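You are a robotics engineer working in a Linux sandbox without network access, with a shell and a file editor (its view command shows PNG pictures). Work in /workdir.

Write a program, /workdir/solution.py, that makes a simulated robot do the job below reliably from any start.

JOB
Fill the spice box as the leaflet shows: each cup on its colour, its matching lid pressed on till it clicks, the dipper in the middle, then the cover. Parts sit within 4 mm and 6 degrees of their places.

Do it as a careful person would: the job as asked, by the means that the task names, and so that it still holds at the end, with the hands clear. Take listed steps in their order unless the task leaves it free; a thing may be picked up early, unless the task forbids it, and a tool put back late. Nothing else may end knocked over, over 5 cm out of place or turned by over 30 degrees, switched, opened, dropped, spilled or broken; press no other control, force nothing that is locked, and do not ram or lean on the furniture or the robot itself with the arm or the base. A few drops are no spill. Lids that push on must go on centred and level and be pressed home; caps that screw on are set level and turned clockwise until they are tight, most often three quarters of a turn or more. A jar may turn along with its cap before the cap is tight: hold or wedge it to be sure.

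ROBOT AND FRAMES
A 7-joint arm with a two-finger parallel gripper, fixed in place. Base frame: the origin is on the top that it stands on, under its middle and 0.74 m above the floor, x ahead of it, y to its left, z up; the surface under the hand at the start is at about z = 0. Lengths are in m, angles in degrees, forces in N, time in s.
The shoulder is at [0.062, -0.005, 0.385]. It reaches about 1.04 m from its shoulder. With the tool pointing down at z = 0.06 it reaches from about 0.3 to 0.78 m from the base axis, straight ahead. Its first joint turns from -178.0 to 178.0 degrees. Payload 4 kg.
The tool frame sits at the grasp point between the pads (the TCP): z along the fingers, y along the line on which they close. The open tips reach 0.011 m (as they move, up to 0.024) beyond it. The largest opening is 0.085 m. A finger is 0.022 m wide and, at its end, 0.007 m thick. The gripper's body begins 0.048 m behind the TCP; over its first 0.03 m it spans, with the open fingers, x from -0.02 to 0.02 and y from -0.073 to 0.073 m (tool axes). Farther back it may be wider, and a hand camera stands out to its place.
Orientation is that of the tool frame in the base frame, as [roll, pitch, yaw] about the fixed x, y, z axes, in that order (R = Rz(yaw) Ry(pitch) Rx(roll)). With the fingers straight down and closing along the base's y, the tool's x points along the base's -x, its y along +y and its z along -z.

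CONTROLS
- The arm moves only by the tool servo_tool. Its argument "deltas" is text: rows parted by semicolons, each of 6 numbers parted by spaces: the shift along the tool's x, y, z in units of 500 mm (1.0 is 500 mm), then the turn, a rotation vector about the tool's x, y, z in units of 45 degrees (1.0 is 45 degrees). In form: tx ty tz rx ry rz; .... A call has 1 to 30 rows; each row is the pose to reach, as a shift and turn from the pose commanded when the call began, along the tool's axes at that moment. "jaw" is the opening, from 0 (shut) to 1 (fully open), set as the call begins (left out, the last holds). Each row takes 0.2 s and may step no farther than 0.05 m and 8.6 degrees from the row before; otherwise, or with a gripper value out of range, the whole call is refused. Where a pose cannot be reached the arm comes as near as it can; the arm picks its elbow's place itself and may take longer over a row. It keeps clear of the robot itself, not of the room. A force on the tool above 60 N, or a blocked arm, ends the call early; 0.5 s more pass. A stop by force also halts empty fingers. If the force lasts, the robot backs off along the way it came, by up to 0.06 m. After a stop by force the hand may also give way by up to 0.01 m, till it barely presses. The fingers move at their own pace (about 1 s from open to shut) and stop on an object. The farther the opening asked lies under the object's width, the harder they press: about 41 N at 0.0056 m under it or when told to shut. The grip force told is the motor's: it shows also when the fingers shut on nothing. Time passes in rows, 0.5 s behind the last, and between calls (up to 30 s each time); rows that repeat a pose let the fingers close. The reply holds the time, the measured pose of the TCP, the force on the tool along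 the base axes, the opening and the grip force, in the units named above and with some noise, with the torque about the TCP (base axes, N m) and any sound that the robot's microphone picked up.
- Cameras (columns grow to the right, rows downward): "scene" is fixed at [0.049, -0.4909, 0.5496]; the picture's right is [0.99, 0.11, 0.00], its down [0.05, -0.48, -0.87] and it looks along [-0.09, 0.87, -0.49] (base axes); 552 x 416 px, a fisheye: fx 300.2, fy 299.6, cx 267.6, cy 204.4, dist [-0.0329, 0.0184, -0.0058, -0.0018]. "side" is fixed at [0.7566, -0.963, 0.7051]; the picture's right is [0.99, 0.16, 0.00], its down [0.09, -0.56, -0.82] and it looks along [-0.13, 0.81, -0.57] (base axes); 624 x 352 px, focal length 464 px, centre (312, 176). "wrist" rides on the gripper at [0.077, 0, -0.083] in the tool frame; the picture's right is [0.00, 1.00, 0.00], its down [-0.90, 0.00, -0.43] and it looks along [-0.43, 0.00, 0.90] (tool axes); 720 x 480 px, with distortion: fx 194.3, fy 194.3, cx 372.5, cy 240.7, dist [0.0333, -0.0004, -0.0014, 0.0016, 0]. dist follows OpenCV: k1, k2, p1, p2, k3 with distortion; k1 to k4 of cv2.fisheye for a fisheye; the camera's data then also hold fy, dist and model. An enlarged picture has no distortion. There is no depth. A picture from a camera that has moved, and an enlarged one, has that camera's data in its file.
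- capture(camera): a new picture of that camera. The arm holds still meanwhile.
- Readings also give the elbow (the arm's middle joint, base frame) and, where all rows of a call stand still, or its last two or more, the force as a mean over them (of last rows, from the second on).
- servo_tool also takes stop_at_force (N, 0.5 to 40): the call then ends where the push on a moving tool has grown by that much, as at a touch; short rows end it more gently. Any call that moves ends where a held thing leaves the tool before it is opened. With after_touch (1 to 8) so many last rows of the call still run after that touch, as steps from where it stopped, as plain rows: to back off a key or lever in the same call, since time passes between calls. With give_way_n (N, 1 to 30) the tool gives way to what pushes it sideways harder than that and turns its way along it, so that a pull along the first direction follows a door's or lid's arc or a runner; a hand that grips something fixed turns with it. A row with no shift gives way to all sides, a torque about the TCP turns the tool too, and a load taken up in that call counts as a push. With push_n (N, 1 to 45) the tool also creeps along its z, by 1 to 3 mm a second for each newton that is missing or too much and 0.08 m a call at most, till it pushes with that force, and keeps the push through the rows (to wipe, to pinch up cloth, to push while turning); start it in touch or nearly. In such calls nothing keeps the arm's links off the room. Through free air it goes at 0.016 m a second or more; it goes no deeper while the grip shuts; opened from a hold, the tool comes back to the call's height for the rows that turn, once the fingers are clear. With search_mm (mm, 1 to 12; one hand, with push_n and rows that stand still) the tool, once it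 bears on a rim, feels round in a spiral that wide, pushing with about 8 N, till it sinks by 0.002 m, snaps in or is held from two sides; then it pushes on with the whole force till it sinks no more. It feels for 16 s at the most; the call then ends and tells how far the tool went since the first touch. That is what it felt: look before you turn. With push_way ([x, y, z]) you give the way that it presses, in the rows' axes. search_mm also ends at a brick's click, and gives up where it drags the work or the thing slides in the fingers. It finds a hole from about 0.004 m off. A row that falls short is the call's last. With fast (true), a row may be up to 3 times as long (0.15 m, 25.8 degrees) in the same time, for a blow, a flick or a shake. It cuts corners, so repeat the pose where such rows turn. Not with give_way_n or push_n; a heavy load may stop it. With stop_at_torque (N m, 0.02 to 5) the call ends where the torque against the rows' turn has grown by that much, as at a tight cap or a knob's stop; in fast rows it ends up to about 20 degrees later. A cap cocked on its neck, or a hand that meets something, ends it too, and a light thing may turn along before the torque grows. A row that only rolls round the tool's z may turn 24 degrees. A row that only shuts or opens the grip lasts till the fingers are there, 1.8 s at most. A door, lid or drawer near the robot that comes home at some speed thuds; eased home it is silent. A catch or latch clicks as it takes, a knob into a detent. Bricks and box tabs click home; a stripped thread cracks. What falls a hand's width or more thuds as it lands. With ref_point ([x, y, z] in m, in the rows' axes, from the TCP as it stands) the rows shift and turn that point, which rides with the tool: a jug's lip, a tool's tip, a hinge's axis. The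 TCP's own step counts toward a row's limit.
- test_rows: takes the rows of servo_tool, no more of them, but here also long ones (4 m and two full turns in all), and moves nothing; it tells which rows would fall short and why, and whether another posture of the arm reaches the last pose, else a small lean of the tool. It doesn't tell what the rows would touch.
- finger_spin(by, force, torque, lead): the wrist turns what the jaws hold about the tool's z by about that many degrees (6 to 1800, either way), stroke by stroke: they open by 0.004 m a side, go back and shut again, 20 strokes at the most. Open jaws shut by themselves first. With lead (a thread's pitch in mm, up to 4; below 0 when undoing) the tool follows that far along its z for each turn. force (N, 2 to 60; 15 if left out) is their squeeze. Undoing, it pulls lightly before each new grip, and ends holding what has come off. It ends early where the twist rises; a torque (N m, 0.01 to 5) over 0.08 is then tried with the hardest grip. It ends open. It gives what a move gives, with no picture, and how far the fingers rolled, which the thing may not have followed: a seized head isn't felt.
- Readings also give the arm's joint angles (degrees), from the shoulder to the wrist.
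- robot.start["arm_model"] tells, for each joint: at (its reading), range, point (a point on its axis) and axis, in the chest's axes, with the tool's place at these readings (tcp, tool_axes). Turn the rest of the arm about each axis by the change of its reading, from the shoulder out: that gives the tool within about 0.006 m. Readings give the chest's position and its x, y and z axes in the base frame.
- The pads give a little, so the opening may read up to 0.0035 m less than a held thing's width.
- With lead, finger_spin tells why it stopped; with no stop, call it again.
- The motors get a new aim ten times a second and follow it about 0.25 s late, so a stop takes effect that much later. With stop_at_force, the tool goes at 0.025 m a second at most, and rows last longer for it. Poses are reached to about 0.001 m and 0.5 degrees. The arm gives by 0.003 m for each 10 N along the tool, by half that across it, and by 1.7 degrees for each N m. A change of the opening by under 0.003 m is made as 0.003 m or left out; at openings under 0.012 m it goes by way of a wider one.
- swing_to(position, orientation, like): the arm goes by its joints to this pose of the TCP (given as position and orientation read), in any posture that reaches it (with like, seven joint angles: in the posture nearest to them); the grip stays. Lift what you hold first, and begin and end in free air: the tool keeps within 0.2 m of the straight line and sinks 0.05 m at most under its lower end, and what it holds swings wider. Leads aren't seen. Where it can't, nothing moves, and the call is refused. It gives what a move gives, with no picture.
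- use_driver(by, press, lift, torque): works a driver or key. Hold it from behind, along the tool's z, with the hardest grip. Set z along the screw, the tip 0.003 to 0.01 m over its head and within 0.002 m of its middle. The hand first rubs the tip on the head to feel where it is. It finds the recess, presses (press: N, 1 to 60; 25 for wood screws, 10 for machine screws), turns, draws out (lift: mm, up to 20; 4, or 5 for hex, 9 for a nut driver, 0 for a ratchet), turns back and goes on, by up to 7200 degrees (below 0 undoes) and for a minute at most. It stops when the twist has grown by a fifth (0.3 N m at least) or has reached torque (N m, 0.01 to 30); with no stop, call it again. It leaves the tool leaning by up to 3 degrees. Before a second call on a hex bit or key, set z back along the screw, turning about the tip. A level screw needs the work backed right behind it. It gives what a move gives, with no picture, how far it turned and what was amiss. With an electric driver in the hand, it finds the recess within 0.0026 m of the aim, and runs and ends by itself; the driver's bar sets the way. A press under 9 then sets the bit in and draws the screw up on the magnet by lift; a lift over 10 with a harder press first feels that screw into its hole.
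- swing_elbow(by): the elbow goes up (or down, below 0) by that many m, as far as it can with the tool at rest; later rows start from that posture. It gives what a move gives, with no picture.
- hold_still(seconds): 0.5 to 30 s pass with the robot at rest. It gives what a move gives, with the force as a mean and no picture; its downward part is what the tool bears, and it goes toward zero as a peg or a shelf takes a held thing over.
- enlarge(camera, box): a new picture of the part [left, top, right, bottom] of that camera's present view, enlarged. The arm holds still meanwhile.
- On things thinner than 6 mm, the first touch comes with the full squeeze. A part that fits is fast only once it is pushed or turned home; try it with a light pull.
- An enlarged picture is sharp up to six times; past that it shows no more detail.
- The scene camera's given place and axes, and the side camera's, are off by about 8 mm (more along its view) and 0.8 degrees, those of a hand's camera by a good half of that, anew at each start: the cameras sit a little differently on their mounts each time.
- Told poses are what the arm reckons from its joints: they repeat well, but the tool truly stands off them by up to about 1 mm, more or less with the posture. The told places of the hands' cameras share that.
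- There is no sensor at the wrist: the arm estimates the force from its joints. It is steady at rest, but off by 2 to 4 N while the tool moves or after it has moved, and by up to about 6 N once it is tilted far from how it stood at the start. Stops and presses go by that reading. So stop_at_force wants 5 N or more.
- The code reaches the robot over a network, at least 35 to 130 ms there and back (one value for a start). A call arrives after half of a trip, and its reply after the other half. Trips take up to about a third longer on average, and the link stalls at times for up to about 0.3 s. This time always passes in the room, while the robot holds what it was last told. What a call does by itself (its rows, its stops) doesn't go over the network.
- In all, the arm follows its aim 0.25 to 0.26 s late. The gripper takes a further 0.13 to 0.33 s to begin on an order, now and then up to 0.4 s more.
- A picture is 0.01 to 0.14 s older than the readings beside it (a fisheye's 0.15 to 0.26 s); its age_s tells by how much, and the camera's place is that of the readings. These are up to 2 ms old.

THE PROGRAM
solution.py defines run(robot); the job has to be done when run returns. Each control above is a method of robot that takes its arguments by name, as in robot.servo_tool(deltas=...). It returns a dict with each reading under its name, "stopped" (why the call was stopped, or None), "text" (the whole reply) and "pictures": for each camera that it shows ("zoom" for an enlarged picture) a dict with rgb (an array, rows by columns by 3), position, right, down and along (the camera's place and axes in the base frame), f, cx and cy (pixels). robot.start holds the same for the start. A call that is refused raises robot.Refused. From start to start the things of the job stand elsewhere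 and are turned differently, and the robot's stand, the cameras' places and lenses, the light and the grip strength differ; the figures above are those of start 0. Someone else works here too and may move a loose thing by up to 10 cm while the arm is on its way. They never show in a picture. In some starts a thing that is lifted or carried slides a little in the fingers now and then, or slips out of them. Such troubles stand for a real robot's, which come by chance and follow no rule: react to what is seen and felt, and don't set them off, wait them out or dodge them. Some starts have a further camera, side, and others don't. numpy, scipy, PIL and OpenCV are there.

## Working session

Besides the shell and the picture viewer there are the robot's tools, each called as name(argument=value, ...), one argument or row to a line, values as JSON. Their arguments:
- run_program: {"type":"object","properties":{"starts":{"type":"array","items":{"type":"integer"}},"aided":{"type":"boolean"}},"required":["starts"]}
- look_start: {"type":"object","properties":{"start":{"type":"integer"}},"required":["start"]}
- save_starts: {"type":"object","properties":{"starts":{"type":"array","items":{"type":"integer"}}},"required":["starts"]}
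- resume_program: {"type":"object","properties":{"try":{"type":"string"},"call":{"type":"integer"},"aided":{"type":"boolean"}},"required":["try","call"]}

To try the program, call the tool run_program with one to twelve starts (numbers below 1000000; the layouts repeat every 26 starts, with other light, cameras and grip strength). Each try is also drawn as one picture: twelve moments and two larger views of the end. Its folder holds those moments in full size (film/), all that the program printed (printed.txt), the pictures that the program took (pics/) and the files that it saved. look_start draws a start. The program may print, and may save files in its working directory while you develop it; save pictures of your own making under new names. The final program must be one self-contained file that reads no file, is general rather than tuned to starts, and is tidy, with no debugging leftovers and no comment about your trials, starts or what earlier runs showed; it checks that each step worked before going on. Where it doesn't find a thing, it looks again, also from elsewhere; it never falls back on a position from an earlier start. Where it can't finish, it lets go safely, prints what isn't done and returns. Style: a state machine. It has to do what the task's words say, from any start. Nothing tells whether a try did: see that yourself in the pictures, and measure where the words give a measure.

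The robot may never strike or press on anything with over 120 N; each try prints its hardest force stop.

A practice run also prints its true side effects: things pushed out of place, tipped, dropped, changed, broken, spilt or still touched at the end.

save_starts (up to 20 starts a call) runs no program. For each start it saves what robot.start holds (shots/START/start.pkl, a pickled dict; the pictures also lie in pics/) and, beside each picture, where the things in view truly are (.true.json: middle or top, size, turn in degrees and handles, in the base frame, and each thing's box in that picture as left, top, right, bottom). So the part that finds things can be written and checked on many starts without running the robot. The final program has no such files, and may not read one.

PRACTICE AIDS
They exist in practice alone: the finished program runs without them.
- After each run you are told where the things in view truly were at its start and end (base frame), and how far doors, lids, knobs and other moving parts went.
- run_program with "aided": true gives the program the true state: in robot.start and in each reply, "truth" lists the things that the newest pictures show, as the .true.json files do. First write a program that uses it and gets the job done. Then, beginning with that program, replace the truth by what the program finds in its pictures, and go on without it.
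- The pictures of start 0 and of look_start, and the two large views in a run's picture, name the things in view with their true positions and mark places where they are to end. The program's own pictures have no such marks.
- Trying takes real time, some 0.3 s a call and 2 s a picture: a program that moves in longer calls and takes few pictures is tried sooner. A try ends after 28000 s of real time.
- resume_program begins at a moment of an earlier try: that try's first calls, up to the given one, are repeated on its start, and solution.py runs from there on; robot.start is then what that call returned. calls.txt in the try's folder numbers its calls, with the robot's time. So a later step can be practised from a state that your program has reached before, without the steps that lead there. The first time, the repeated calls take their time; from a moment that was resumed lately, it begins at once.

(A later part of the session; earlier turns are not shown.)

```bash
cd /workdir; for r in runs/018_start*; do echo "== $r"; grep -E '^DROP|^PRINT' $r/log.txt | grep -v 'forced drop' | sed 's/^PRINT //' | cut -c1-70 | uniq -c | awk '{$1=$1};1' | tr '\n' ';' | cut -c1-900; echo; done
```

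```text
== runs/018_start1
1 DROP yellow cup 5 7;1 DROP red cup 9 21;3 red cup: it is not where it was;1 DROP white cup 10 13;1 DROP green cup 17 25;1 green cup: it is not where it was;1 green cup: the jaws did not shut on it as they should;1 green cup: it is not where it was;1 DROP black cup 2 11;1 black cup: the jaws did not shut on it as they should;1 black cup: it is not where it was;3 red cup: it is not where it was;1 green cup: it is not where it was;6 red cup: it is not where it was;1 Not done: red cup, yellow lid, red lid, white lid, green lid, black li;

== runs/018_start10
1 DROP yellow cup 5 9;1 DROP red cup 7 18;2 red cup: it is not where it was;1 red cup: there is no way to grip it;1 white cup: the jaws did not shut on it as they should;1 white cup: it is not where it was;1 DROP green cup 11 18;1 green cup: it is not where it was;1 green cup: the jaws did not shut on it as they should;1 green cup: it is not where it was;1 DROP black cup 5 10;3 red cup: there is no way to grip it;1 white cup: it is not where it was;1 DROP white cup 9 11;2 white cup: it is not where it was;1 green cup: it is not where it was;3 red cup: it is not where it was;1 white cup: there is no way to grip it;1 white cup: the jaws did not shut on it as they should;1 white cup: it is not where it was;3 red cup: it is not where it was;1 Not done: red cup, white cup, yellow lid, red lid, white lid, green li;

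== runs/018_start11
1 DROP yellow cup 6 9;1 yellow cup: it bears 6 mm too high;1 DROP red cup 15 18;1 red cup: there is no way to grip it;1 red cup: it is not where it was;1 red cup: there is no way to grip it;1 DROP white cup 5 9;3 white cup: there is no way to grip it;1 DROP green cup 17 19;1 DROP black cup 7 10;3 red cup: it is not where it was;1 white cup: there is no way to grip it;1 white cup: the jaws did not shut on it as they should;1 white cup: there is no way to grip it;1 red cup: there is no way to grip it;2 red cup: it is not where it was;3 white cup: it is not where it was;2 red cup: it is not where it was;1 red cup: there is no way to grip it;1 Not done: red cup, white cup, yellow lid, red lid, white lid, green li;

== runs/018_start14
1 DROP yellow cup 7 10;1 DROP red cup 16 18;1 DROP white cup 4 9;1 DROP green cup 7 17;1 green cup: there is no way to grip it;2 green cup: it is not where it was;1 DROP black cup 7 11;3 black cup: it is not where it was;3 green cup: it is not where it was;3 black cup: it is not where it was;3 green cup: it is not where it was;3 black cup: it is not where it was;3 green cup: it is not where it was;1 Not done: green cup, black cup, yellow lid, red lid, white lid, green;

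== runs/018_start16
1 DROP yellow cup 4 8;1 yellow cup: it is not where it was;1 yellow cup: it does not sit as it should;1 yellow cup: it is not where it was;1 DROP red cup 14 23;3 red cup: it is not where it was;1 white cup: the jaws did not shut on it as they should;1 white cup: it is not where it was;1 DROP white cup 6 17;1 white cup: it is not where it was;1 DROP green cup 12 23;1 DROP black cup 2 7;2 black cup: it is not where it was;3 yellow cup: it is not where it was;3 red cup: it is not where it was;3 white cup: it is not where it was;3 yellow cup: it is not where it was;3 red cup: it is not where it was;3 white cup: it is not where it was;1 yellow cup: it is not where it was;1 yellow cup: there is no way to grip it;1 yellow cup: it is not where it was;1 Not done: yellow cup, red cup, white cup, yellow lid, red lid, white l;

== runs/018_start17
1 DROP yellow cup 2 9;1 yellow cup: the jaws did not shut on it as they should;2 yellow cup: it is not where it was;1 DROP red cup 15 24;1 DROP white cup 10 13;1 DROP green cup 14 17;1 green cup: it is not where it was;1 green cup: there is no way to grip it;1 green cup: it is not where it was;1 DROP black cup 5 8;3 yellow cup: it is not where it was;1 green cup: it is not where it was;1 green cup: there is no way to grip it;1 green cup: it is not where it was;3 yellow cup: it is not where it was;1 green cup: it is not where it was;1 green cup: there is no way to grip it;1 green cup: it is not where it was;3 yellow cup: it is not where it was;1 Not done: yellow cup, green cup, yellow lid, red lid, white lid, green;

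== runs/018_start2
1 DROP yellow cup 7 11;1 DROP red cup 5 17;1 DROP white cup 6 9;1 DROP green cup 7 21;1 DROP black cup 6 13;1 DROP white lid 4 6;3 white lid: it is not where it was;1 white cup: it does not sit as it should;2 white cup: it is not where it was;1 white cup: it does not sit as it should;2 white cup: it is not where it was;2 white cup: it does not sit as it should;4 white cup: it is not where it was;1 Not done: white cup, white lid, green lid, black lid, dipper, cover.;

== runs/018_start20
1 DROP yellow cup 6 9;3 yellow cup: it is not where it was;1 DROP red cup 12 25;3 red cup: it is not where it was;1 DROP white cup 4 14;3 white cup: it is not where it was;1 DROP green cup 11 16;3 green cup: the fingers touched something;1 DROP black cup 3 9;3 black cup: it is not where it was;1 yellow cup: it is not where it was;1 red cup: it is not where it was;3 green cup: the fingers touched something;3 black cup: it is not where it was;3 green cup: the fingers touched something;2 black cup: it is not where it was;1 black cup: it does not sit as it should;3 green cup: the fingers touched something;1 Not done: green cup, black cup, yellow lid, red lid, white lid, green;

== runs/018_start22
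1 DROP yellow cup 3 5;1 red cup: the arm was stopped on its way (stopped in row 4: the held th;1 DROP red cup 6 19;1 DROP white cup 6 14;3 white cup: it is not where it was;1 DROP green cup 17 19;1 DROP black cup 2 8;3 black cup: it is not where it was;3 white cup: it is not where it was;1 black cup: there is no way to grip it;2 black cup: it is not where it was;3 white cup: it is not where it was;3 black cup: it is not where it was;3 white cup: it is not where it was;1 Not done: white cup, black cup, yellow lid, red lid, white lid, green;

== runs/018_start24
1 DROP yellow cup 6 9;1 DROP red cup 18 20;1 red cup: it is not where it was;1 DROP white cup 10 12;1 DROP green cup 13 19;1 green cup: it does not sit as it should;2 green cup: it is not where it was;1 DROP black cup 8 9;1 green cup: it is not where it was;1 green cup: it does not sit as it should;1 green cup: the jaws did not shut on it as they should;6 green cup: it is not where it was;1 Not done: green cup, yellow lid, red lid, white lid, green lid, black;

== runs/018_start4
1 DROP yellow cup 2 9;2 yellow cup: it is not where it was;1 DROP red cup 11 19;3 red cup: it is not where it was;1 DROP white cup 4 9;1 white cup: it is not where it was;1 white cup: the jaws did not shut on it as they should;1 white cup: it is not where it was;1 DROP green cup 11 21;1 DROP black cup 8 11;3 black cup: it is not where it was;2 yellow cup: it is not where it was;1 yellow cup: there is no way to grip it;3 red cup: it is not where it was;1 white cup: there is no way to grip it;1 white cup: it is not where it was;1 white cup: the fingers touched something;3 black cup: it is not where it was;3 yellow cup: it is not where it was;3 red cup: it is not where it was;3 black cup: it is not where it was;3 yellow cup: it is not where it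 was;1 Not done: yellow cup, red cup, white cup, black cup, yellow lid, red l;

== runs/018_start9
1 DROP yellow cup 3 8;1 DROP red cup 19 23;1 yellow cup: it is not where it was;1 yellow cup: there is no way to grip it;1 white cup: the jaws did not shut on it as they should;1 white cup: it is not where it was;1 DROP white cup 6 15;1 white cup: it is not to be seen;1 DROP green cup 7 14;3 green cup: it is not where it was;1 DROP black cup 6 7;3 yellow cup: it is not where it was;1 white cup: it is not where it was;1 white cup: there is no way to grip it;1 green cup: there is no way to grip it;1 green cup: it does not sit as it should;1 green cup: there is no way to grip it;3 yellow cup: it is not where it was;3 white cup: there is no way to grip it;1 green cup: it is not where it was;1 green cup: there is no way to grip it;1 green cup: it is not where it was;3 yellow cup: it is not where it was;1 Not done: yellow cup, white cup, green cup, yellow lid, red lid, white;
```

```bash
cd /workdir; cat src/d_shape.py
```

```text
# ---------------------------------------------------------------------------------------------
# The things' shapes, and fitting them to pictures
# ---------------------------------------------------------------------------------------------

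BOARD_TOP, BOARD_HALF = 0.012, np.array([0.43, 0.14])
LEAFLET_FACE, LEAFLET_HALF = shifted(turn([60.0, 0.0, 0.0]), [0.0, -0.019, 0.134]), np.array([0.21, 0.15])
BOX_FLOOR, SEAT_CIRCLE = 0.012, 0.062
SEAT_BEARINGS = np.array([18.0, 90.0, 162.0, 234.0, 306.0])
LID_ON_CUP = 0.035                # the height of a clicked lid's foot above the cup's
HANDLE_OFFSET = 0.013             # the dipper's handle stands this far along its x
COLOUR_NAMES = ('yellow', 'red', 'white', 'green', 'black')     # in the order of the seats
CREASE, PAINT, OUTLINE, INSIDE = range(4)


def circle(radius, height, rule, count, faces=1.0, at=(0.0, 0.0)):
    """Edge points as rows: place, direction, the normals of the two faces that meet there, rule.

    The rule tells when the edge shows: a crease when either face does, paint when the wall does,
    an outline when only one face does, and an edge inside a cup when one can look in.
    """
    out = heading(np.arange(count) * 360.0 / count)
    return np.column_stack([radius * out + [*at, height], np.cross(UP, out), out,
                            np.tile(faces * UP, (count, 1)), np.full(count, rule)])


def line(start, end, first, second, rule, count):
    places = np.linspace(start, end, count)
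    rest = [*unit(np.subtract(end, start)), *first, *second, rule]
    return np.column_stack([places, np.tile(rest, (count, 1))])


def panel(pose, half_x, half_y):
    """The four edges of a rectangle round the origin of the pose."""
    corners = carry(pose, np.array([(1, 1, 0), (-1, 1, 0), (-1, -1, 0), (1, -1, 0)]) * [half_x, half_y, 0.0])
    return np.vstack([line(a, b, axis(pose), UP, PAINT, 45) for a, b in zip(corners, np.roll(corners, 1, 0))])


def ramp(value):
    return np.clip(value / 0.1, 0.0, 1.0)


@dataclass(eq=False)
class Shape:
    edges: np.ndarray
    walls: np.ndarray             # (radius, height) of points on the outline of its round walls
    solids: list                  # cylinders that fill it: (radius, foot, top, shift along x)
    hub: float                    # the height of its plainest circle
    radius: float                 # of a ball round the hub that holds it
    round: bool = True            # whether a turn about its axis leaves it the same
    paint: np.ndarray = None      # points that bear its colour, with their normals

    @cached_property
    def bodies(self):
        """For each of its solids, points on the rims."""
        return [np.array([r * heading(a) + [x, 0.0, z] for z in (foot, top)
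                          for a in np.arange(0, 360, 10 if r > 0.05 else 20)]) for r, foot, top, x in self.solids]

    @cached_property
    def skin(self):
        return np.vstack(self.bodies)

    def middle(self, pose):
        return origin(pose) + self.hub * axis(pose)

    def outline(self, poses, eye, thin=1):
        """The edge points, their directions and how well they show from the eye, in own frames."""
        eye = np.einsum('nji,nj->ni', poses[:, :3, :3], eye - origin(poses)).astype(np.float32)
        edges, walls = self.edges[::thin].astype(np.float32), self.walls[::thin].astype(np.float32)
        places, first, second, rule = edges[:, :3], edges[:, 6:9], edges[:, 9:12], edges[:, 12]
        away = norm(eye, keepdims=True)
        a = (eye @ first.T - np.sum(places * first, 1)) / away
        b = (eye @ second.T - np.sum(places * second, 1)) / away
        shows = np.select([rule == CREASE, rule == PAINT, rule == OUTLINE],
                          [ramp(np.maximum(a, b)), ramp(a - 0.05), ramp(0.12 - a * np.sign(b))],
                          ramp(0.05 - a) * ramp(b - 0.45))
        aside = norm(eye[:, :2], keepdims=True)
        grazing = np.arccos(np.minimum(walls[:, 0] / np.maximum(aside, 1e-6), 1.0))
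        angle = np.arctan2(eye[:, 1:2], eye[:, :1]) + grazing * walls[:, 2]
        sides = np.stack([walls[:, 0] * np.cos(angle), walls[:, 0] * np.sin(angle), walls[:, 1] + 0 * angle], -1)
        return (np.concatenate([np.broadcast_to(places, (len(eye),) + places.shape), sides], 1),
                np.vstack([edges[:, 3:6], np.tile(UP.astype(np.float32), (len(walls), 1))]),
                np.hstack([shows, ramp((aside - walls[:, 0]) / away - 0.25)]))

    def project(self, poses, shot, thin=1):
        """Its edge points in the picture: pixels, unit normals and weights."""
        camera = shot.pose
        places, directions, shows = self.outline(poses, origin(camera), thin)
        into = (inverse(camera) @ poses).astype(np.float32)
        seen, along = carry(into, places), directions @ np.swapaxes(into[:, :3, :3], 1, 2)
        flat = seen[..., :2] / np.maximum(seen[..., 2:], 1e-3)
        along = along[..., :2] - flat * along[..., 2:]
        pixels = flat * shot.f + shot.centre.astype(np.float32)
        length = norm(along)
        normals = along[..., ::-1] * np.float32([1, -1]) / np.maximum(length, 1e-6)[..., None]
        return pixels, normals, shows * np.minimum(length, 1.0)


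def wall(foot, top, count):
    """A round wall between two (radius, height)."""
    return np.array([(*place, side) for side in (-1, 1) for place in np.linspace(foot, top, count)])


def handle_edges():
    """The edges of the dipper's handle, a flat upright bar. Its top end shines, and so counts for more."""
    edges = []
    for x, y in grid((-1, 1), (-1, 1)):
        corner = np.array([HANDLE_OFFSET + 0.0009 * x, 0.0038 * y, 0.0597])
        edges += [line(corner - 0.038 * UP, corner - 0.003 * UP, (x, 0, 0), (0, y, 0), OUTLINE, 13),
                  line(corner - [0.0, 0.0008 * y, 0.0], corner * [1, 0, 1], (x, 0, 0), UP, CREASE, 6),
                  line(corner - [0.0005 * x, 0.0, 0.0], corner - [0.0009 * x, 0.0, 0.0], (0, y, 0), UP, CREASE, 2)]
    return np.vstack(edges)


def disc(radius, height):
    """Points on a painted top, with their normals."""
    return np.array([[*(part * radius * heading(a) + height * UP), *UP] for part in (0.5, 1.0)
                     for a in range(0, 360, 30)])


CUP = Shape(np.vstack([circle(0.0246, 0.0417, CREASE, 72), circle(0.0243, 0.0317, INSIDE, 30),
                       circle(0.0252, 0.0277, PAINT, 48), circle(0.0252, 0.0148, PAINT, 48),
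                       circle(0.025, 0.0008, CREASE, 30, -1)]),
            wall((0.025, 0.005), (0.025, 0.038), 9), [(0.025, 0.0, 0.042, 0.0)], hub=0.04, radius=0.045,
            paint=np.vstack([disc(0.013, 0.0317), circle(0.025, 0.021, PAINT, 24)[:, [0, 1, 2, 6, 7, 8]]]))
LID = Shape(np.vstack([circle(0.0264, 0.0084, CREASE, 90), circle(0.0277, 0.0, CREASE, 30, -1),
                       circle(0.0078, 0.0236, OUTLINE, 36), circle(0.008, 0.0163, OUTLINE, 24, -1)]),
            wall((0.008, 0.018), (0.008, 0.022), 3), [(0.028, 0.0, 0.0095, 0.0), (0.008, 0.0095, 0.026, 0.0)],
            hub=0.009, radius=0.034, paint=disc(0.004, 0.026))
DIPPER = Shape(np.vstack([circle(0.014, 0.018, CREASE, 42), circle(0.0128, 0.018, CREASE, 21),
                          circle(0.0115, 0.002, INSIDE, 12), circle(0.0125, 0.0003, CREASE, 30, -1), handle_edges()]),
               wall((0.0127, 0.002), (0.0138, 0.016), 6),
               [(0.014, 0.0, 0.018, 0.0), (0.004, 0.018, 0.06, HANDLE_OFFSET)], hub=0.009, radius=0.054, round=False)
COVER = Shape(np.vstack([circle(0.1069, 0.0688, OUTLINE, 120), circle(0.107, 0.0, PAINT, 60),
                         circle(0.0125, 0.0985, CREASE, 36), circle(0.013, 0.085, PAINT, 18)]),
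              wall((0.107, 0.01), (0.107, 0.06), 6), [(0.108, 0.0, 0.072, 0.0), (0.013, 0.072, 0.099, 0.0)],
              hub=0.07, radius=0.125)
BOX = Shape(np.vstack([circle(radius, 0.024, CREASE, 33, at=SEAT_CIRCLE * heading(b)[:2])
                       for b in SEAT_BEARINGS for radius in (0.0272, 0.0288)]
                      + [circle(0.0259, 0.0124, INSIDE, 24, at=SEAT_CIRCLE * heading(b)[:2]) for b in SEAT_BEARINGS]
                      + [circle(radius, 0.0208, CREASE, 21) for radius in (0.0162, 0.0181)]
                      + [circle(radius, 0.0223, CREASE, 39) for radius in (0.0978, 0.1002)]
                      + [circle(0.107, 0.0, PAINT, 60), circle(0.1068, 0.0115, OUTLINE, 90)]),
            np.zeros((0, 3)), [(0.107, 0.0, 0.024, 0.0)], hub=0.024, radius=0.11, round=False)
BOARD = Shape(panel(frame([0.0, 0.0, BOARD_TOP]), *BOARD_HALF), np.zeros((0, 3)), [], hub=BOARD_TOP, radius=0.45,
              round=False)
LEAFLET = Shape(panel(LEAFLET_FACE, *LEAFLET_HALF), np.zeros((0, 3)), [], hub=0.13, radius=0.26, round=False)


def match(shape, poses, shots, blur):
    """For each pose, how well the shape's edges lie on those of the pictures, give or take blur."""
    total, weight = np.zeros(len(poses)), np.zeros(len(poses))
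    for shot in shots:
        edge_field = shot.edge_field(blur * shot.scale(shape.middle(poses).mean(0)))
        for part in np.array_split(np.arange(len(poses)), len(poses) // 1500 + 1):
            pixels, normals, shows = shape.project(poses[part], shot, thin=3 if blur > 0.001 else 2)
            found, (x, y) = sample(edge_field, pixels), np.moveaxis(normals, -1, 0)
            total[part] += np.sum(shows * (found[..., 0] * (x * x - y * y) + found[..., 1] * 2 * x * y), 1)
            weight[part] += np.sum(shows * (0.3 + 0.7 * sample(shot.clear, pixels)), 1)
    return total / (weight + 5.0)


def nudged(shape, pose, steps):
    """The pose(s) shifted and turned about the shape's hub, by steps of six numbers in base axes."""
    axes = (turn(steps[..., 3:]) @ pose)[..., :3, :3]
    return frame(shape.middle(pose) + steps[..., :3] - shape.hub * axes[..., 2], axes)


def search(shape, seeds, shots, freedom, blur, keep=12):
    """Breed the best of the seeds toward a better match. Each row of freedom is one way to vary."""
    chance, poses = np.random.default_rng(0), seeds
    for fine in (1.0, 1.0, 0.7, 0.5, 0.35):
        best = poses[np.argsort(-match(shape, poses, shots, blur * fine))[:keep]]
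        steps = chance.normal(size=(len(best), 25, len(freedom))) @ freedom * 0.7 * fine
        poses = np.concatenate([best, nudged(shape, best[:, None], steps).reshape(-1, 4, 4)])
    return poses[np.argmax(match(shape, poses, shots, blur * 0.3))]


def find_edges(shape, pose, shot, reach):
    """Seek the picture's edge across each of the shape's, within reach: offsets, and their weights."""
    pixels, normals, shows = (part[0] for part in shape.project(pose[None], shot))
    reach = max(reach * shot.scale(shape.middle(pose)), 1.5)
    across = np.linspace(-reach, reach, 21)
    probes = pixels[:, None] + across[:, None] * normals[:, None]
    aside = normals[:, None, ::-1] * [1, -1]
    slope, wrong = (norm(sample(shot.smooth, probes + way) - sample(shot.smooth, probes - way)) / 2
                    for way in (normals[:, None], aside))
    peak = (slope[:, 1:-1] >= slope[:, :-2]) & (slope[:, 1:-1] > slope[:, 2:])
    merit = peak * (np.sqrt(slope) * np.exp(-(across / reach) ** 2))[:, 1:-1]
    rows, best = np.arange(len(pixels)), merit.argmax(1) + 1
    before, here, after = (slope[rows, best + step] for step in (-1, 0, 1))
    offset = across[best] + (across[1] - across[0]) * np.clip(
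        (after - before) / np.maximum(4 * here - 2 * before - 2 * after, 1e-6), -0.5, 0.5)
    sure = peak.any(1) * here ** 2 / (here ** 2 + 6 * wrong[rows, best] ** 2 + (0.6 * shot.faint) ** 2)
    return pixels + offset[:, None] * normals, normals, shows * (sample(shot.clear, pixels) > 0.99), sure


def refine(shape, pose, shots, freedom, reaches=(0.002, 0.0012, 0.0008, 0.0008)):
    """Draw the pose onto the pictures' edges. Gives the pose and the share of its edges borne out."""
    for reach in reaches:
        trials = nudged(shape, pose, np.vstack([np.zeros(6), 0.1 * freedom]))
        misses, slopes, weights, borne, shown = [], [], [], 0.0, 0.0
        for shot in shots:
            found, normals, shows, sure = find_edges(shape, pose, shot, reach)
            scale = shot.scale(shape.middle(pose))
            miss = np.sum((shape.project(trials, shot)[0] - found) * normals, -1) / (0.4 + 0.0002 * scale)
            misses, slopes = misses + [miss[0]], slopes + [(miss[1:] - miss[0]).T / 0.1]
            weights.append(shows * sure)
            borne, shown = borne + np.sum(shows * sure * np.exp(-(miss[0] / 2.5) ** 2)), shown + shows.sum()
        miss, slope, weight = np.hstack(misses), np.vstack(slopes), np.hstack(weights)
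        step = np.zeros(len(freedom))
        for _ in range(6):
            trust = slope.T * weight / (1 + (miss + slope @ step) ** 2)
            step = -np.linalg.solve(trust @ slope + np.eye(len(step)), trust @ miss)
        pose = nudged(shape, pose, step @ freedom)
    return pose, borne / (shown + 15.0)


def freedoms(shift=(1, 1, 1), turns=(1, 1, 1)):
    """Ways for a pose to vary, along and about the base axes, in steps of 2 mm and 5 degrees."""
    ways = np.diag([*np.multiply(shift, 0.002), *np.multiply(turns, 5.0)])
    return ways[ways.any(1)]
```

```bash
cd /workdir; cat src/f_find.py
```

```text
# ---------------------------------------------------------------------------------------------
# Finding things
# ---------------------------------------------------------------------------------------------

SURE = 0.42                       # the share of its edges from which on a thing counts as seen
FAINT = 0.6                       # the board's and the leaflet's long edges are borne out only this well
SEARCH_REACH = 0.16               # a lost thing is sought this far round one point at a time
KNOB_SHOWS = 0.25                 # the share of a knob's edges that tells a lid from a cup
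TINTS = np.array([(0.28, -0.9, 0.1), (0.8, -0.3, -0.1), (0.03, -0.1, 0.15), (-0.3, -0.75, -0.3), (0.1, -0.15, -0.7)])
TINT_RANGE = ([-0.4, -0.9, -0.7], [0.8, 0.0, 0.15])
SLIDES, SLIDES_AND_SPINS = freedoms((1, 1, 0), (0, 0, 0)), freedoms((1, 1, 0), (0, 0, 1))
RIM = Shape(np.vstack([circle(0.107, 0.0, PAINT, 48), circle(0.107, 0.0115, OUTLINE, 72)]), np.zeros((0, 3)), [],
            hub=0.01, radius=0.11)
KNOB = Shape(LID.edges[LID.edges[:, 2] > 0.02], LID.walls, [], hub=0.024, radius=0.012)
HANDLE = Shape(handle_edges(), np.zeros((0, 3)), [], hub=0.04, radius=0.025, round=False)


def patch(middle, reach, step, height):
    """Points of a level square grid."""
    return grid(middle[0] + around(reach, step), middle[1] + around(reach, step), [height])


def peaks(places, scores, apart, count):
    """The best places, no two of them nearer than apart."""
    found = []
    while len(found) < count and scores.max(initial=0.0) > 0:
        found.append(places[scores.argmax()])
        scores = np.where(norm(places - found[-1]) < apart, 0.0, scores)
    return found


def likely_places(shape, places, shots, blur, count):
    """Where the upright shape looks most like what one of the pictures shows."""
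    scores = np.zeros(len(places))
    for shot in shots:
        inside = np.flatnonzero(shot.frames(places + shape.hub * UP))
        if len(inside):
            scores[inside] = np.maximum(scores[inside], match(shape, frame(places[inside]), [shot], blur))
    return peaks(places, scores, 0.6 * shape.radius, count)


def fit(shape, seeds, shots, freedom, blur):
    """The shape's best pose near the seeds, and the share of its edges that the pictures bear out."""
    shots = [shot for shot in shots if shot.frames(carry(seeds[0], shape.edges[:, :3])).mean() > 0.4]
    if not shots:
        return seeds[0], 0.0
    spread = np.where(np.abs(freedom[:, :3]).any(1, keepdims=True), blur / 0.002, min(1.0, 0.1 / shape.radius))
    return refine(shape, search(shape, seeds, shots, freedom * spread, blur), shots, freedom)


def seeds_round(shape, pose, reach, step, yaws=(0.0,)):
    """The pose, shifted about on the level and spun by each of the yaws."""
    return nudged(shape, pose, grid(around(reach, step), around(reach, step), [0], [0], [0], yaws))


def best_of(fits):
    return max(fits, key=lambda found: found[1], default=(None, 0.0))


def polish(shape, seeds, shots, freedom, keep=12):
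    """Like fit, but from many starts: edges that run close together make for false fits near the true one."""
    likely = np.argsort(-match(shape, seeds, shots, 0.001))[:keep]
    best = best_of(refine(shape, pose, shots, freedom) for pose in seeds[likely])
    steps = 0.7 * np.vstack([freedom, -freedom]) * np.repeat([1.0, 0.04 / shape.radius], 3)
    while True:
        beside = best_of(refine(shape, pose, shots, freedom, (0.001, 0.0008, 0.0008))
                         for pose in nudged(shape, best[0], steps))
        if beside[1] < best[1] + 0.004:
            return best
        best = beside


def find_box(places, shots):
    """The box, up to a fifth of a turn, from the one picture that shows it best."""
    return best_of(fit(BOX, seeds_round(BOX, frame(place), 0.008, 0.004, np.arange(0, 72, 6)), [shot],
                       SLIDES_AND_SPINS, 0.003)
                   for shot in shots for place in likely_places(RIM, places, [shot], 0.005, 6))


def find_cover(places, shots):
    return best_of(fit(COVER, seeds_round(COVER, frame(place), 0.012, 0.004), [shot], SLIDES, 0.003)
                   for shot in shots for place in likely_places(COVER, places, [shot], 0.005, 3))


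def slid_to_ends(board, shots):
    """The board's pose, slid along its length to where the pictures show its colour, not the table's."""
    along, across = around(0.7, 0.005), np.append(around(0.12, 0.02), [-0.16, -0.17, -0.18])
    points = carry(board, grid(along, across, [BOARD_TOP])).reshape(len(along), -1, 3)
    on_board, amid = np.abs(across) < BOARD_HALF[1], np.abs(along)[:, None] < 0.25
    wood = np.zeros(len(along))
    for shot in shots:
        shows, tints = shot.shows(points), shot.tints(points)[..., :2]
        samples = [tints[shows & amid & side] for side in (on_board, ~on_board)]
        if min(map(len, samples)) > 30:
            inside, outside = (np.median(some, 0) for some in samples)
            wood += np.sum(shows * on_board * np.sign(norm(tints - outside) - norm(tints - inside)), axis=1)
    slides = around(0.25, 0.005)
    return board @ frame([slides[np.argmax((np.abs(along - slides[:, None]) < BOARD_HALF[0]) @ wood)], 0.0, 0.0])


def find_board(box, cover, shots):
    """The board that the box and the cover stand on, with its y away from the robot."""
    shots = [shot.without([box, cover]) for shot in shots]
    along = origin(cover.pose) - origin(box.pose)
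    yaw = bearing(along * np.sign(np.cross(along, origin(box.pose))[2]))
    seeds = shifted(spin(yaw + around(44, 2))[:, None], origin(box.pose) * [1, 1, 0])
    seeds = (seeds @ frame(grid(around(0.16, 0.04), around(0.136, 0.008), [0]))).reshape(-1, 4, 4)
    seeds = seeds[np.abs(carry(inverse(seeds), origin(cover.pose)[None])[:, 0, 1]) < BOARD_HALF[1]]
    rough = slid_to_ends(fit(BOARD, seeds, shots, SLIDES_AND_SPINS, 0.005)[0], shots)
    pose, share = fit(BOARD, rough @ frame(grid(around(0.02, 0.004), [0], [0])), shots, SLIDES_AND_SPINS, 0.002)
    return pose, share / FAINT


def find_leaflet(board, shots):
    seeds = board @ nudged(LEAFLET, frame(), grid(around(0.2, 0.01), 0.3 + around(0.07, 0.007), [0], [0], [0],
                                                  around(14, 2)))
    seeds = seeds[np.argsort(norm(origin(seeds) - origin(seeds).mean(0)))]
    pose, share = fit(LEAFLET, seeds, shots, SLIDES_AND_SPINS, 0.005)
    return pose, share / FAINT


def calibrate(eye, box, shots):
    """Set the eye's mount so that all pictures put the box in the same place, and give that place."""
    marks = np.array([SEAT_CIRCLE * heading(b) + BOX.hub * UP for b in SEAT_BEARINGS])
    freedom = freedoms(turns=(0.3, 0.3, 1))
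    for reach in (0.021, 0.003):
        seeds = seeds_round(BOX, box, reach, 0.003, around(3, 3))
        fits = [(shot, *best_of(fit(BOX, raised(seeds, height), [shot], freedom, 0.0015)
                                for height in around(0.014, 0.007))) for shot in shots]
        sightings = [(shot, shot.pixels(carry(polish(BOX, pose[None], [shot], freedom)[0], marks)))
                     for shot, pose, share in fits if share > SURE]

        def unpack(guess):
            mount = eye.told_mount @ shifted(turn(guess[3:6] * 0.5), guess[:3] * 0.005)
            return mount, nudged(BOX, box, 10 * guess[6:] @ SLIDES_AND_SPINS)

        def misses(guess):
            mount, pose = unpack(guess)
            return np.hstack([(shot.pixels(carry(pose, marks), shot.tool @ mount) - seen).ravel()
                              / (0.0005 * shot.scale(origin(box))) for shot, seen in sightings] + [guess])

        solved = least_squares(misses, np.zeros(9), loss='soft_l1')
        if len(sightings) < 3 or np.median(np.abs(solved.fun)) > 3.0:
            raise Trouble('the pictures of the box do not agree')
        eye.mount, box = unpack(solved.x)
    eye.calibrated = True
    return box


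def colour_misfits(paint, pose, shots):
    """How unlike each of the five colours these painted points look; None if they don't show."""
    points, normals = carry(pose, paint[:, :3]), paint[:, 3:] @ pose[:3, :3].T
    tints = np.vstack([shot.tints(points[shot.shows(points) & (angle_between(normals, origin(shot.pose) - points) < 45)])
                       for shot in shots])
    return norm(np.clip(np.median(tints, 0), *TINT_RANGE) - TINTS) if len(tints) >= 3 else None


def has_its_colour(thing, pose, shot):
    misfits = None if thing.colour is None else colour_misfits(thing.shape.paint, pose, [shot])
    return misfits is None or misfits[thing.colour] < misfits.min() + 0.25


def turned_by_colours(room, box, shots):
    """The box's pose, turned by as many fifths of a turn as makes its colours fit."""
    def misfit(pose):
        total = 0.0
        for cup, lid, seat in zip(room.cups, room.lids, SEAT_BEARINGS):
            paint = LID.paint if lid.placed else CUP.paint if cup.placed else disc(0.017, 0.0)
            height = BOX_FLOOR + LID_ON_CUP * lid.placed
            misfits = colour_misfits(paint, pose @ frame(SEAT_CIRCLE * heading(seat) + height * UP), shots)
            total += 0.5 if misfits is None else misfits[cup.colour]
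        return total

    return min(box @ spin(SEAT_BEARINGS - SEAT_BEARINGS[0]), key=misfit)


def find_filled_box(room, shot):
    """The box near where it was, known by its rim and by the cups and lids that it holds."""
    edges = [BOX.edges[norm(BOX.edges[:, :2]) > 0.095]]
    for cup, lid in zip(room.cups, room.lids):
        seat = SEAT_CIRCLE * heading(SEAT_BEARINGS[cup.colour])
        if cup.placed:
            edges.append(circle(0.0264, BOX_FLOOR + LID_ON_CUP + 0.0084, CREASE, 66, at=seat[:2]) if lid.placed
                         else circle(0.0246, BOX_FLOOR + 0.0417, CREASE, 66, at=seat[:2]))
        else:
            edges.append(BOX.edges[norm((BOX.edges[:, :3] - seat)[:, :2]) < 0.03])
    filled = Shape(np.vstack(edges), BOX.walls, BOX.solids, BOX.hub, BOX.radius, round=False)
    places = likely_places(RIM, patch(origin(room.box.pose), 0.14, 0.005, BOARD_TOP), [shot], 0.004, 3)
    return best_of(fit(filled, seeds_round(filled, frame(place), 0.006, 0.003, np.arange(0, 360, 5)), [shot],
                       SLIDES_AND_SPINS, 0.002) for place in places)


def find_held(shape, grasp, shot):
    """The thing between the pads, where it may have slid and swung since it was gripped."""
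    pads = frame((fingertip(grasp.width) - 0.005) * UP)
    slides = grid(around(0.01, 0.002), [0.0], around(0.014, 0.002), around(27, 3))
    seeds = shot.tool @ pads @ shifted(pitch(slides[:, 3]), slides[:, :3]) @ inverse(grasp.tool @ pads)
    freedom = freedoms((1, 0.4, 1), (0.3, 0.6, 0 if shape.round else 0.6))
    freedom = (freedom.reshape(-1, 3) @ shot.tool[:3, :3].T).reshape(-1, 6)
    slight = (norm(slides[:, :3]) < 0.003) & (np.abs(slides[:, 3]) < 4)
    (pose, share), slid = (polish(shape, some, [shot], freedom, 25) for some in (seeds[slight], seeds[~slight]))
    if slid[1] > share + 0.02:
        pose, share = slid
    return twinned(pose, shot.tool @ inverse(grasp.tool)) if shape.round else pose, share


def settled(shape, pose, shot, levels):
    """The pose moved along the line of sight till the thing rests on a level, unless it is well above."""
    sight = unit(shape.middle(pose) - origin(shot.pose))
    drop = min(np.array(levels) - carry(pose, shape.skin)[:, 2].min(), key=abs)
    return shifted(pose, sight * drop / sight[2]) if drop > -0.015 else pose


def brass(points, shot):
    """From 0 to 1, how deep a yellow the picture shows at these points."""
    red, blue, _ = np.moveaxis(shot.tints(points), -1, 0)
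    return np.clip((-0.45 - blue) / 0.4, 0.0, 1.0) * (np.abs(red - 0.35) < 0.33) * shot.shows(points)


def brass_round(hubs, shot):
    """Above 0 where there is enough brass round a point for the dipper's bowl to be there."""
    return brass(hubs[:, None] + disc(0.009, 0.0)[:, :3], shot).mean(1) - 0.3


def judged(shape, shots, pose, share):
    """A fit; for the dipper, marked down unless its handle is borne out too, for its bowl says little of its turn."""
    if shape is DIPPER:
        face = carry(pose, grid([HANDLE_OFFSET], [-0.001, 0.001], np.linspace(0.025, 0.058, 12)))
        share *= (0.6 + 0.15 * np.mean([brass(face, shot) for shot in shots])
                  + 0.35 * match(HANDLE, pose[None], shots, 0.0003)[0])
    return pose, share


def attitudes(shape, yaws, lean, rolls):
    """Poses with the shape's hub at the origin: rolled about its axis, which leans toward each of the yaws."""
    ways = grid(yaws, [lean], rolls)
    return spin(ways[:, 0]) @ pitch(ways[:, 1]) @ spin(ways[:, 2]) @ frame(-shape.hub * UP)


def examine(shape, hub, shots, levels, hunches=()):
    """The shape with its hub about there: standing on one of the levels if it fits so, else leaning or lying.

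    Gives its pose and the share of its edges that the pictures bear out.
    """
    def seeds(places, *way):
        return shifted(attitudes(shape, *way)[:, None], places).reshape(-1, 4, 4)

    def best(fits):
        return best_of(judged(shape, shots, *found) for found in fits)

    rolls = np.zeros(1) if shape.round else np.arange(0, 360, 10)
    sight, places = hub - origin(shots[-1].pose), patch(hub, 0.009, 0.0015, hub[2])
    standing = best(polish(shape, seeds(places + sight * (level + shape.hub - hub[2]) / sight[2], [0], 0, some),
                           shots, SLIDES if shape.round else SLIDES_AND_SPINS, 8 if shape.round else 3)
                    for level in levels for some in np.array_split(rolls, min(len(rolls), 9)))
    ways = [([0], 0)] + [([yaw], 18) for yaw in range(0, 360, 60)]
    ways += [(yaw + around(15, 15), lean) for yaw in range(0, 360, 45) for lean in (88, 110) if shape is DIPPER]
    places = patch(hub, 0.009, 0.003 if shape.round else 0.0045, hub[2])
    rough = best(fit(shape, seeds(places, *way, rolls[::2]), shots, freedoms(), 0.0015) for way in ways)[0]
    pose, share = best(polish(shape, seed[None], shots, freedoms()) for seed in [rough, *hunches])
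    if standing[1] > share - (0.05 if tilt(pose) > UPRIGHT else 0.15):
        return standing
    return (pose if len(shots) > 1 else settled(shape, pose, shots[0], levels)), share


def knob_share(pose, shots):
    """How well the pictures bear out the knob of a lid in this pose."""
    return refine(KNOB, pose, shots, SLIDES * 0.1, reaches=(0.001,))[1]


def recognise(thing, shots, levels):
    """The thing's pose from close by; None unless the last picture shows it about where it was."""
    shape = thing.shape
    pose = examine(shape, thing.middle, shots, levels, [thing.pose])[0]
    share = refine(shape, pose, shots[-1:], 0.5 * SLIDES)[1]
    if share < SURE or not has_its_colour(thing, pose, shots[-1]):
        return None
    return twinned(pose, thing.pose) if shape.round else pose


def plainest_view(point, shots):
    """The picture that shows all round the point, and is the nearest to looking from a little aside."""
    return min(shots, key=lambda shot: abs(angle_between(origin(shot.pose) - point, UP) - 20)
               + 200 * np.mean(~shot.shows(point + disc(0.045, 0.0)[:, :3])))


@dataclass(eq=False)
class Sighting:
    shape: Shape
    pose: np.ndarray
    doubts: np.ndarray            # for each colour; under 0 it may be so
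    knob: float

    def is_near(self, point):
        return norm((self.shape.middle(self.pose) - point)[:2]) < 0.03


def spot(room, shape, places, shots):
    """All that looks like this shape round the places on the table, but for the known things."""
    places = places[room.gap(places + 0.03 * UP) > 0.006] + BOARD_TOP / 2 * UP
    if shape is DIPPER:
        hubs = places + shape.hub * UP
        hubs = peaks(hubs, np.max([brass_round(hubs, shot.without(room.known())) for shot in shots], axis=0), 0.025, 4)
    else:
        hubs = [place + shape.hub * UP for place in likely_places(shape, places, shots, 0.003, 18)]
    for hub in hubs:
        shot = plainest_view(hub, shots)
        pose, share = examine(shape, hub, [shot], room.levels_at(hub, shape))
        misfits = np.zeros(1) if shape is DIPPER else colour_misfits(shape.paint, pose, [shot])
        if share > SURE - 0.05 and misfits is not None:
            sighting = Sighting(shape, pose, misfits - share, knob_share(pose, [shot]) if shape is LID else 0.0)
            if not any(sighting.is_near(other.middle) for other in room.known()):
                yield sighting


def identify(things, sightings):
    """Share the sightings out among the things. From afar a cup and a lid look alike but for the knob."""
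    def doubt(thing, sighting, group):
        knob = max(other.knob for other in group) - KNOB_SHOWS
        credit = {LID: knob, CUP: -knob, DIPPER: 0.0}[thing.shape]
        if sighting.shape is not thing.shape or credit < -0.07:
            return 0.0
        return min(sighting.doubts[thing.colour or 0] - 2 * min(credit, 0.1), 0.0)

    groups = []                   # each holds the sightings at one spot
    while sightings:
        best = min(sightings, key=lambda one: one.doubts.min() - one.knob)
        groups.append([one for one in sightings if one.is_near(best.shape.middle(best.pose))])
        sightings = [one for one in sightings if one not in groups[-1]]
    costs = [[min(doubt(thing, one, group) for one in group) for thing in things] for group in groups]
    for row, column in zip(*linear_sum_assignment(np.reshape(costs, (len(groups), len(things))))):
        if costs[row][column] < 0:
            things[column].pose = min(groups[row], key=lambda one: doubt(things[column], one, groups[row])).pose


def take_stock(room, things, places, shots):
    """Seek these cups, lids and the dipper round the places, and note where they are."""
    for shapes in ((LID, CUP), (DIPPER,)):
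        wanted = [thing for thing in things if thing.shape in shapes]
        if wanted:
            identify(wanted, [sighting for shape in shapes for sighting in spot(room, shape, places, shots)])


def rummage(room, thing, middle, shots):
    """The pose of a thing that may have fallen about there, however it lies and on whatever; else None."""
    def possible(pose):
        points = carry(pose, np.vstack([shape.skin, shape.bodies[0].mean(0)]))
        return room.gap(points, but=room.box).min() > -0.007 and any(has_its_colour(thing, pose, one) for one in shots)

    shape = thing.shape
    blur = np.clip(shape.solids[0][0] / 8, 0.002, 0.005)
    ways = np.vstack([attitudes(shape, np.linspace(0, 360, 1 + int(20 * np.sin(np.radians(lean))), endpoint=False),
                                lean, [0] if shape.round else range(0, 360, 30))
                      for lean in ((0, 12, 24, 36) if shape is COVER else (0, 20, 45, 70, 90, 112, 137, 180))])
    hubs = np.vstack([patch(middle, SEARCH_REACH, 1.7 * blur, height) for height in np.arange(0.022, 0.16, 0.026)])
    gap = room.gap(hubs - max(shape.hub - 0.03, 0.0) * UP)
    hubs, fits = hubs[(gap > 0.0) & (gap < 0.045)], []
    for shot in shots:              # one picture tells the line of sight to it, both together how far off it is
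        seen = hubs[shot.shows(hubs) & (brass_round(hubs, shot) > 0 if shape is DIPPER else True)]
        scores = np.array([match(shape, shifted(way, seen), [shot], blur) for way in ways if len(seen)], ndmin=2)
        for hub in peaks(seen, scores.max(0), 0.4 * shape.radius, 16):
            likely = ways[np.argsort(-scores[:, np.argmin(norm(seen - hub))])[:30]]
            depths = np.outer(around(0.03, 0.003), unit(hub - origin(shot.pose)))
            seeds = shifted(likely[:, None, None], patch(hub, 0.6 * blur, 0.6 * blur, hub[2])[:, None] + depths)
            fits.append(fit(shape, seeds.reshape(-1, 4, 4), shots, freedoms(), 0.0015))
    poses = [pose for pose, _ in sorted(fits, key=lambda found: -found[1]) if possible(pose)]
    fits = [examine(shape, shape.middle(pose), shots, room.levels_at(origin(pose), shape), [pose]) for pose in poses[:4]]
    pose, share = best_of(found for found in fits if possible(found[0]))
    return pose if share > SURE else None
```

```bash
cd /workdir; grep -v 'J#' runs/018_start1/log.txt | awk '/DROP red/{p=1} p{print; n++} n>60{exit}' | cut -c1-170; cat t29.py; cat dev.py
```

```text
DROP red cup 9 21
   !! Trouble('forced drop')
PRINT red cup: forced drop
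#58 610s t=154 RECOVER [red cup]
#58 610s t=154 CHOOSE_PART [red cup]
#58 610s t=154 SEEK [red cup]
      rummage [379.6 -57.6  79.2] truth [([0.543, 0.148, 0.037], 90, 0)]
      red cup [379.6 -57.6  79.2] t113.0 ERR [-144.1 -205.3   33.9] t90 y-13.0 
#62 673s t=160 CHOOSE_PART [red cup]
#62 673s t=160 APPROACH [red cup]
      plan_grasp w50 lean 96 pick twist 8 lean [-0. 17.  0.]
      examine 1 [377.7 -59.8  76.4] t111.2 y177 share 0.25
   !! Trouble('it is not where it was')
PRINT red cup: it is not where it was
#64 726s t=180 RECOVER [red cup]
#64 726s t=180 CHOOSE_PART [red cup]
#64 726s t=180 SEEK [red cup]
      rummage [242.1 -58.9  45.9] truth [([0.543, 0.148, 0.037], 90, 0)]
      red cup [242.1 -58.9  45.9] t43.5 ERR [-288.  -200.2   24.2] t90 y-13.0 
#68 783s t=187 CHOOSE_PART [red cup]
#68 783s t=187 APPROACH [red cup]
      plan_grasp w50 lean 18 pick twist 25 lean [-0.  25.5  0. ]
      examine 1 [234.  -65.1  36.8] t30.9 y54 share 0.32
   !! Trouble('it is not where it was')
PRINT red cup: it is not where it was
#70 835s t=208 RECOVER [red cup]
#70 835s t=208 CHOOSE_PART [red cup]
#70 835s t=208 SEEK [red cup]
      rummage None truth [([0.543, 0.148, 0.037], 90, 0)]
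      rummage [345.1  -4.6  21.3] truth [([0.543, 0.148, 0.037], 90, 0)]
      red cup [345.1  -4.6  21.3] t25.6 ERR [-204.4 -158.9    3.3] t90 y-13.0 
#80 988s t=249 CHOOSE_PART [red cup]
#80 988s t=249 APPROACH [red cup]
      plan_grasp w50 lean 24 pick twist 49 lean [-0.  -1.6  0. ]
      examine 1 [341.1 -16.1  24. ] t0.0 y0 share 0.77
      red cup [341.1 -16.1  24. ] t0.0 ERR [-201.9 -164.1    8. ] t90 y-13.0 
#82 1038s t=270 APPROACH [red cup]
      plan_grasp w50 lean 6 pick twist -42 lean [0. 6. 0.]
      examine 2 [342.2 -16.   24. ] t0.0 y0 share 0.51
   !! Trouble('it is not where it was')
PRINT red cup: it is not where it was
#84 1050s t=274 RECOVER [red cup]
#84 1050s t=274 CHOOSE_PART [red cup]
#84 1050s t=274 INSPECT [white cup]
      fit [296.5 -54.4  12. ] t0.0 y-46 share 0.83
      examine 1 [351.7 -82.2  24. ] t0.0 y0 share 0.70
      unplaced []
#86 1058s t=276 CHOOSE_PART [white cup]
#86 1058s t=276 APPROACH [white cup]
      plan_grasp w50 lean 12 pick twist -3 lean [-0. 12.  0.]
      examine 1 [589.4  32.3  12. ] t0.0 y0 share 0.77
      white cup [589.4  32.3  12. ] t0.0 ERR [-0.6 -0.7  0. ] t0 y45.0 
#88 1070s t=282 APPROACH [white cup]
      plan_grasp w50 lean 12 pick twist -3 lean [-0. 12.  0.]
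      white cup [589.4  32.3  12. ] t0.0 ERR [-0.6 -0.7  0. ] t0 y45.0 
#88 1071s t=282 GRIP [white cup]
      #89 [598.9  32.2  86.7] F [0.0, -1.0, -0.9] op 68.4 0.1 
      #90 [592.3  31.7  52. ] F [-1.0, 0.5, -1.6] op 68.4 0.1 8.0
      #91 [592.3  31.8  52.1] F [-0.8, 0.6, -1.4] op 50.1 38.1 
#91 1093s t=289 CARRY_OVER [white cup]
      plan_landing [269.1   1.2  24. ] stopover False twist -1
from dev import *
C=load(); ims=[]
for run,calls in [(a.split(':')[0],[int(x) for x in a.split(':')[1].split(',')]) for a in sys.argv[1:]]:
    for e in events(C,run):
        if e.call in calls:
            s=shot_of(C,e); room,th=room_of(C,e)
            ims.append(label(draw(C,s,[(th.shape,th.pose,(255,0,255))] if th.pose is not None else [],crop=(th.middle+[0,0,0.015],0.05),size=400),f'{run} #{e.call} {e.state}'))
sheet(ims,3,'v/a.png')
import json,numpy as np,cv2,pickle,glob,types,time,sys
def load(parts='abcdefgh'):
    src=''.join(open(f).read() for f in sorted(glob.glob('/workdir/src/*.py')) if f.split('/')[-1][0] in parts)
    open('/workdir/core.py','w').write(src)
    import importlib; sys.path.insert(0,'/workdir'); import core; return importlib.reload(core)
def draw(C,shot,items,crop=None,size=None):
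    im=shot.rgb[...,::-1].copy(); k=1
    if crop is not None:
        c=shot.pixels(crop[0]); h=crop[1]*shot.scale(crop[0]); k=size/(2*h)
        M=np.array([[k,0,size/2-k*c[0]],[0,k,size/2-k*c[1]]]); im=cv2.warpAffine(im,M,(size,size),flags=cv2.INTER_CUBIC)
    else: M=np.array([[1,0,0],[0,1,0.]])
    for shape,pose,col in items:
        px,n,w=(a[0] for a in shape.project(pose[None],shot)); cl=C.sample(shot.clear,px)
        for p,ww,c in zip(px@M[:,:2].T+M[:,2],w,cl):
            if ww>0.3 and np.abs(p).max()<3000: cv2.circle(im,(int(p[0]*16),int(p[1]*16)),16,col if c>0.99 else (128,128,128),-1,cv2.LINE_AA,4)
    return im
def sheet(ims,cols,out):
    h=max(i.shape[0] for i in ims); w=max(i.shape[1] for i in ims); rows=(len(ims)+cols-1)//cols
    S=np.zeros((rows*h,cols*w,3),np.uint8)
    for k,i in enumerate(ims): S[k//cols*h:k//cols*h+i.shape[0],k%cols*w:k%cols*w+i.shape[1]]=i
    cv2.imwrite(out,S)
def label(im,t): cv2.putText(im,t,(3,14),0,0.45,(0,0,0),3); cv2.putText(im,t,(3,14),0,0.45,(0,255,255),1); return im
def fake_eye(C,start):
    robot=types.SimpleNamespace(start=start); arm=C.Arm(robot); return C.Eye(arm)
def survey(C,path):
    D=pickle.load(open(path,'rb')); eye=fake_eye(C,D['start'])
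    S={}
    for r in D['log']: S.setdefault(r['what'],[]).append(C.Shot(eye,r['pic'],C.camera_pose(r['pic'])@C.inverse(eye.told_mount),r['opening']))
    T={k:C.shifted(C.spin(float(t['yaw'])),[*t['centre'][:2],t['foot_top_z'][0]]) for k,t in D['truth'].items() if 'foot_top_z' in t}
    return eye,S,T,D['truth']
def err(C,p,t,per=360):
    if p is None: return 'None'
    return '%s %.1f'%(((p-t)[:3,3]*1000).round(1),(C.bearing(p[:3,0])-C.bearing(t[:3,0])+per/2)%per-per/2)
NAMES={'yellow cup':'turmeric cup','red cup':'chilli cup','white cup':'salt cup','green cup':'cardamom cup','black cup':'pepper cup','dipper':'brass dipper','cover':'spice box cover','box':'spice box',**{f'{c} lid':f'{c} knobbed lid' for c in('yellow','red','white','green','black')}}
def centre(C,t): return C.origin(t.pose)+C.axis(t.pose)*max(s[2] for s in t.shape.solids)/2
def events(C,run):
    D=pickle.load(open(f'/workdir/runs/{run}/events.pkl','rb')); out=[]
    files=sorted(glob.glob(f'/workdir/runs/{run}/pics/*_zoom.png'),key=lambda f:int(f.split('/')[-1].split('_')[0]))
    files=files[-len(D['ev']):]
    for e,f in zip(D['ev'],files):
        e=types.SimpleNamespace(**e); e.file=f; j=json.load(open(f[:-3]+'json')); assert abs(j['f']-e.pic['f'])<0.2,(f,e.call); e.start=D['start']; out.append(e)
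    return out
def shot_of(C,e,error=None):
    eye=fake_eye(C,e.start); eye.mount=eye.told_mount@(e.error if error is None else error); eye.calibrated=e.cal
    tool=e.tool if hasattr(e,'tool') else C.frame(e.pic['position'],C.Rotation.from_matrix(np.column_stack([e.pic[k] for k in('right','down','along')])).as_matrix())@C.inverse(eye.told_mount)
    return C.Shot(eye,dict(e.pic,rgb=cv2.imread(e.file)[...,::-1].copy()),tool,e.opening)
def room_of(C,e):
    room=C.Room()
    for t in [room.box,room.board,room.leaflet]+room.parts: t.pose,t.placed=e.poses[t.name]
    return room,next(t for t in [room.box]+room.parts if t.name==e.thing)
```

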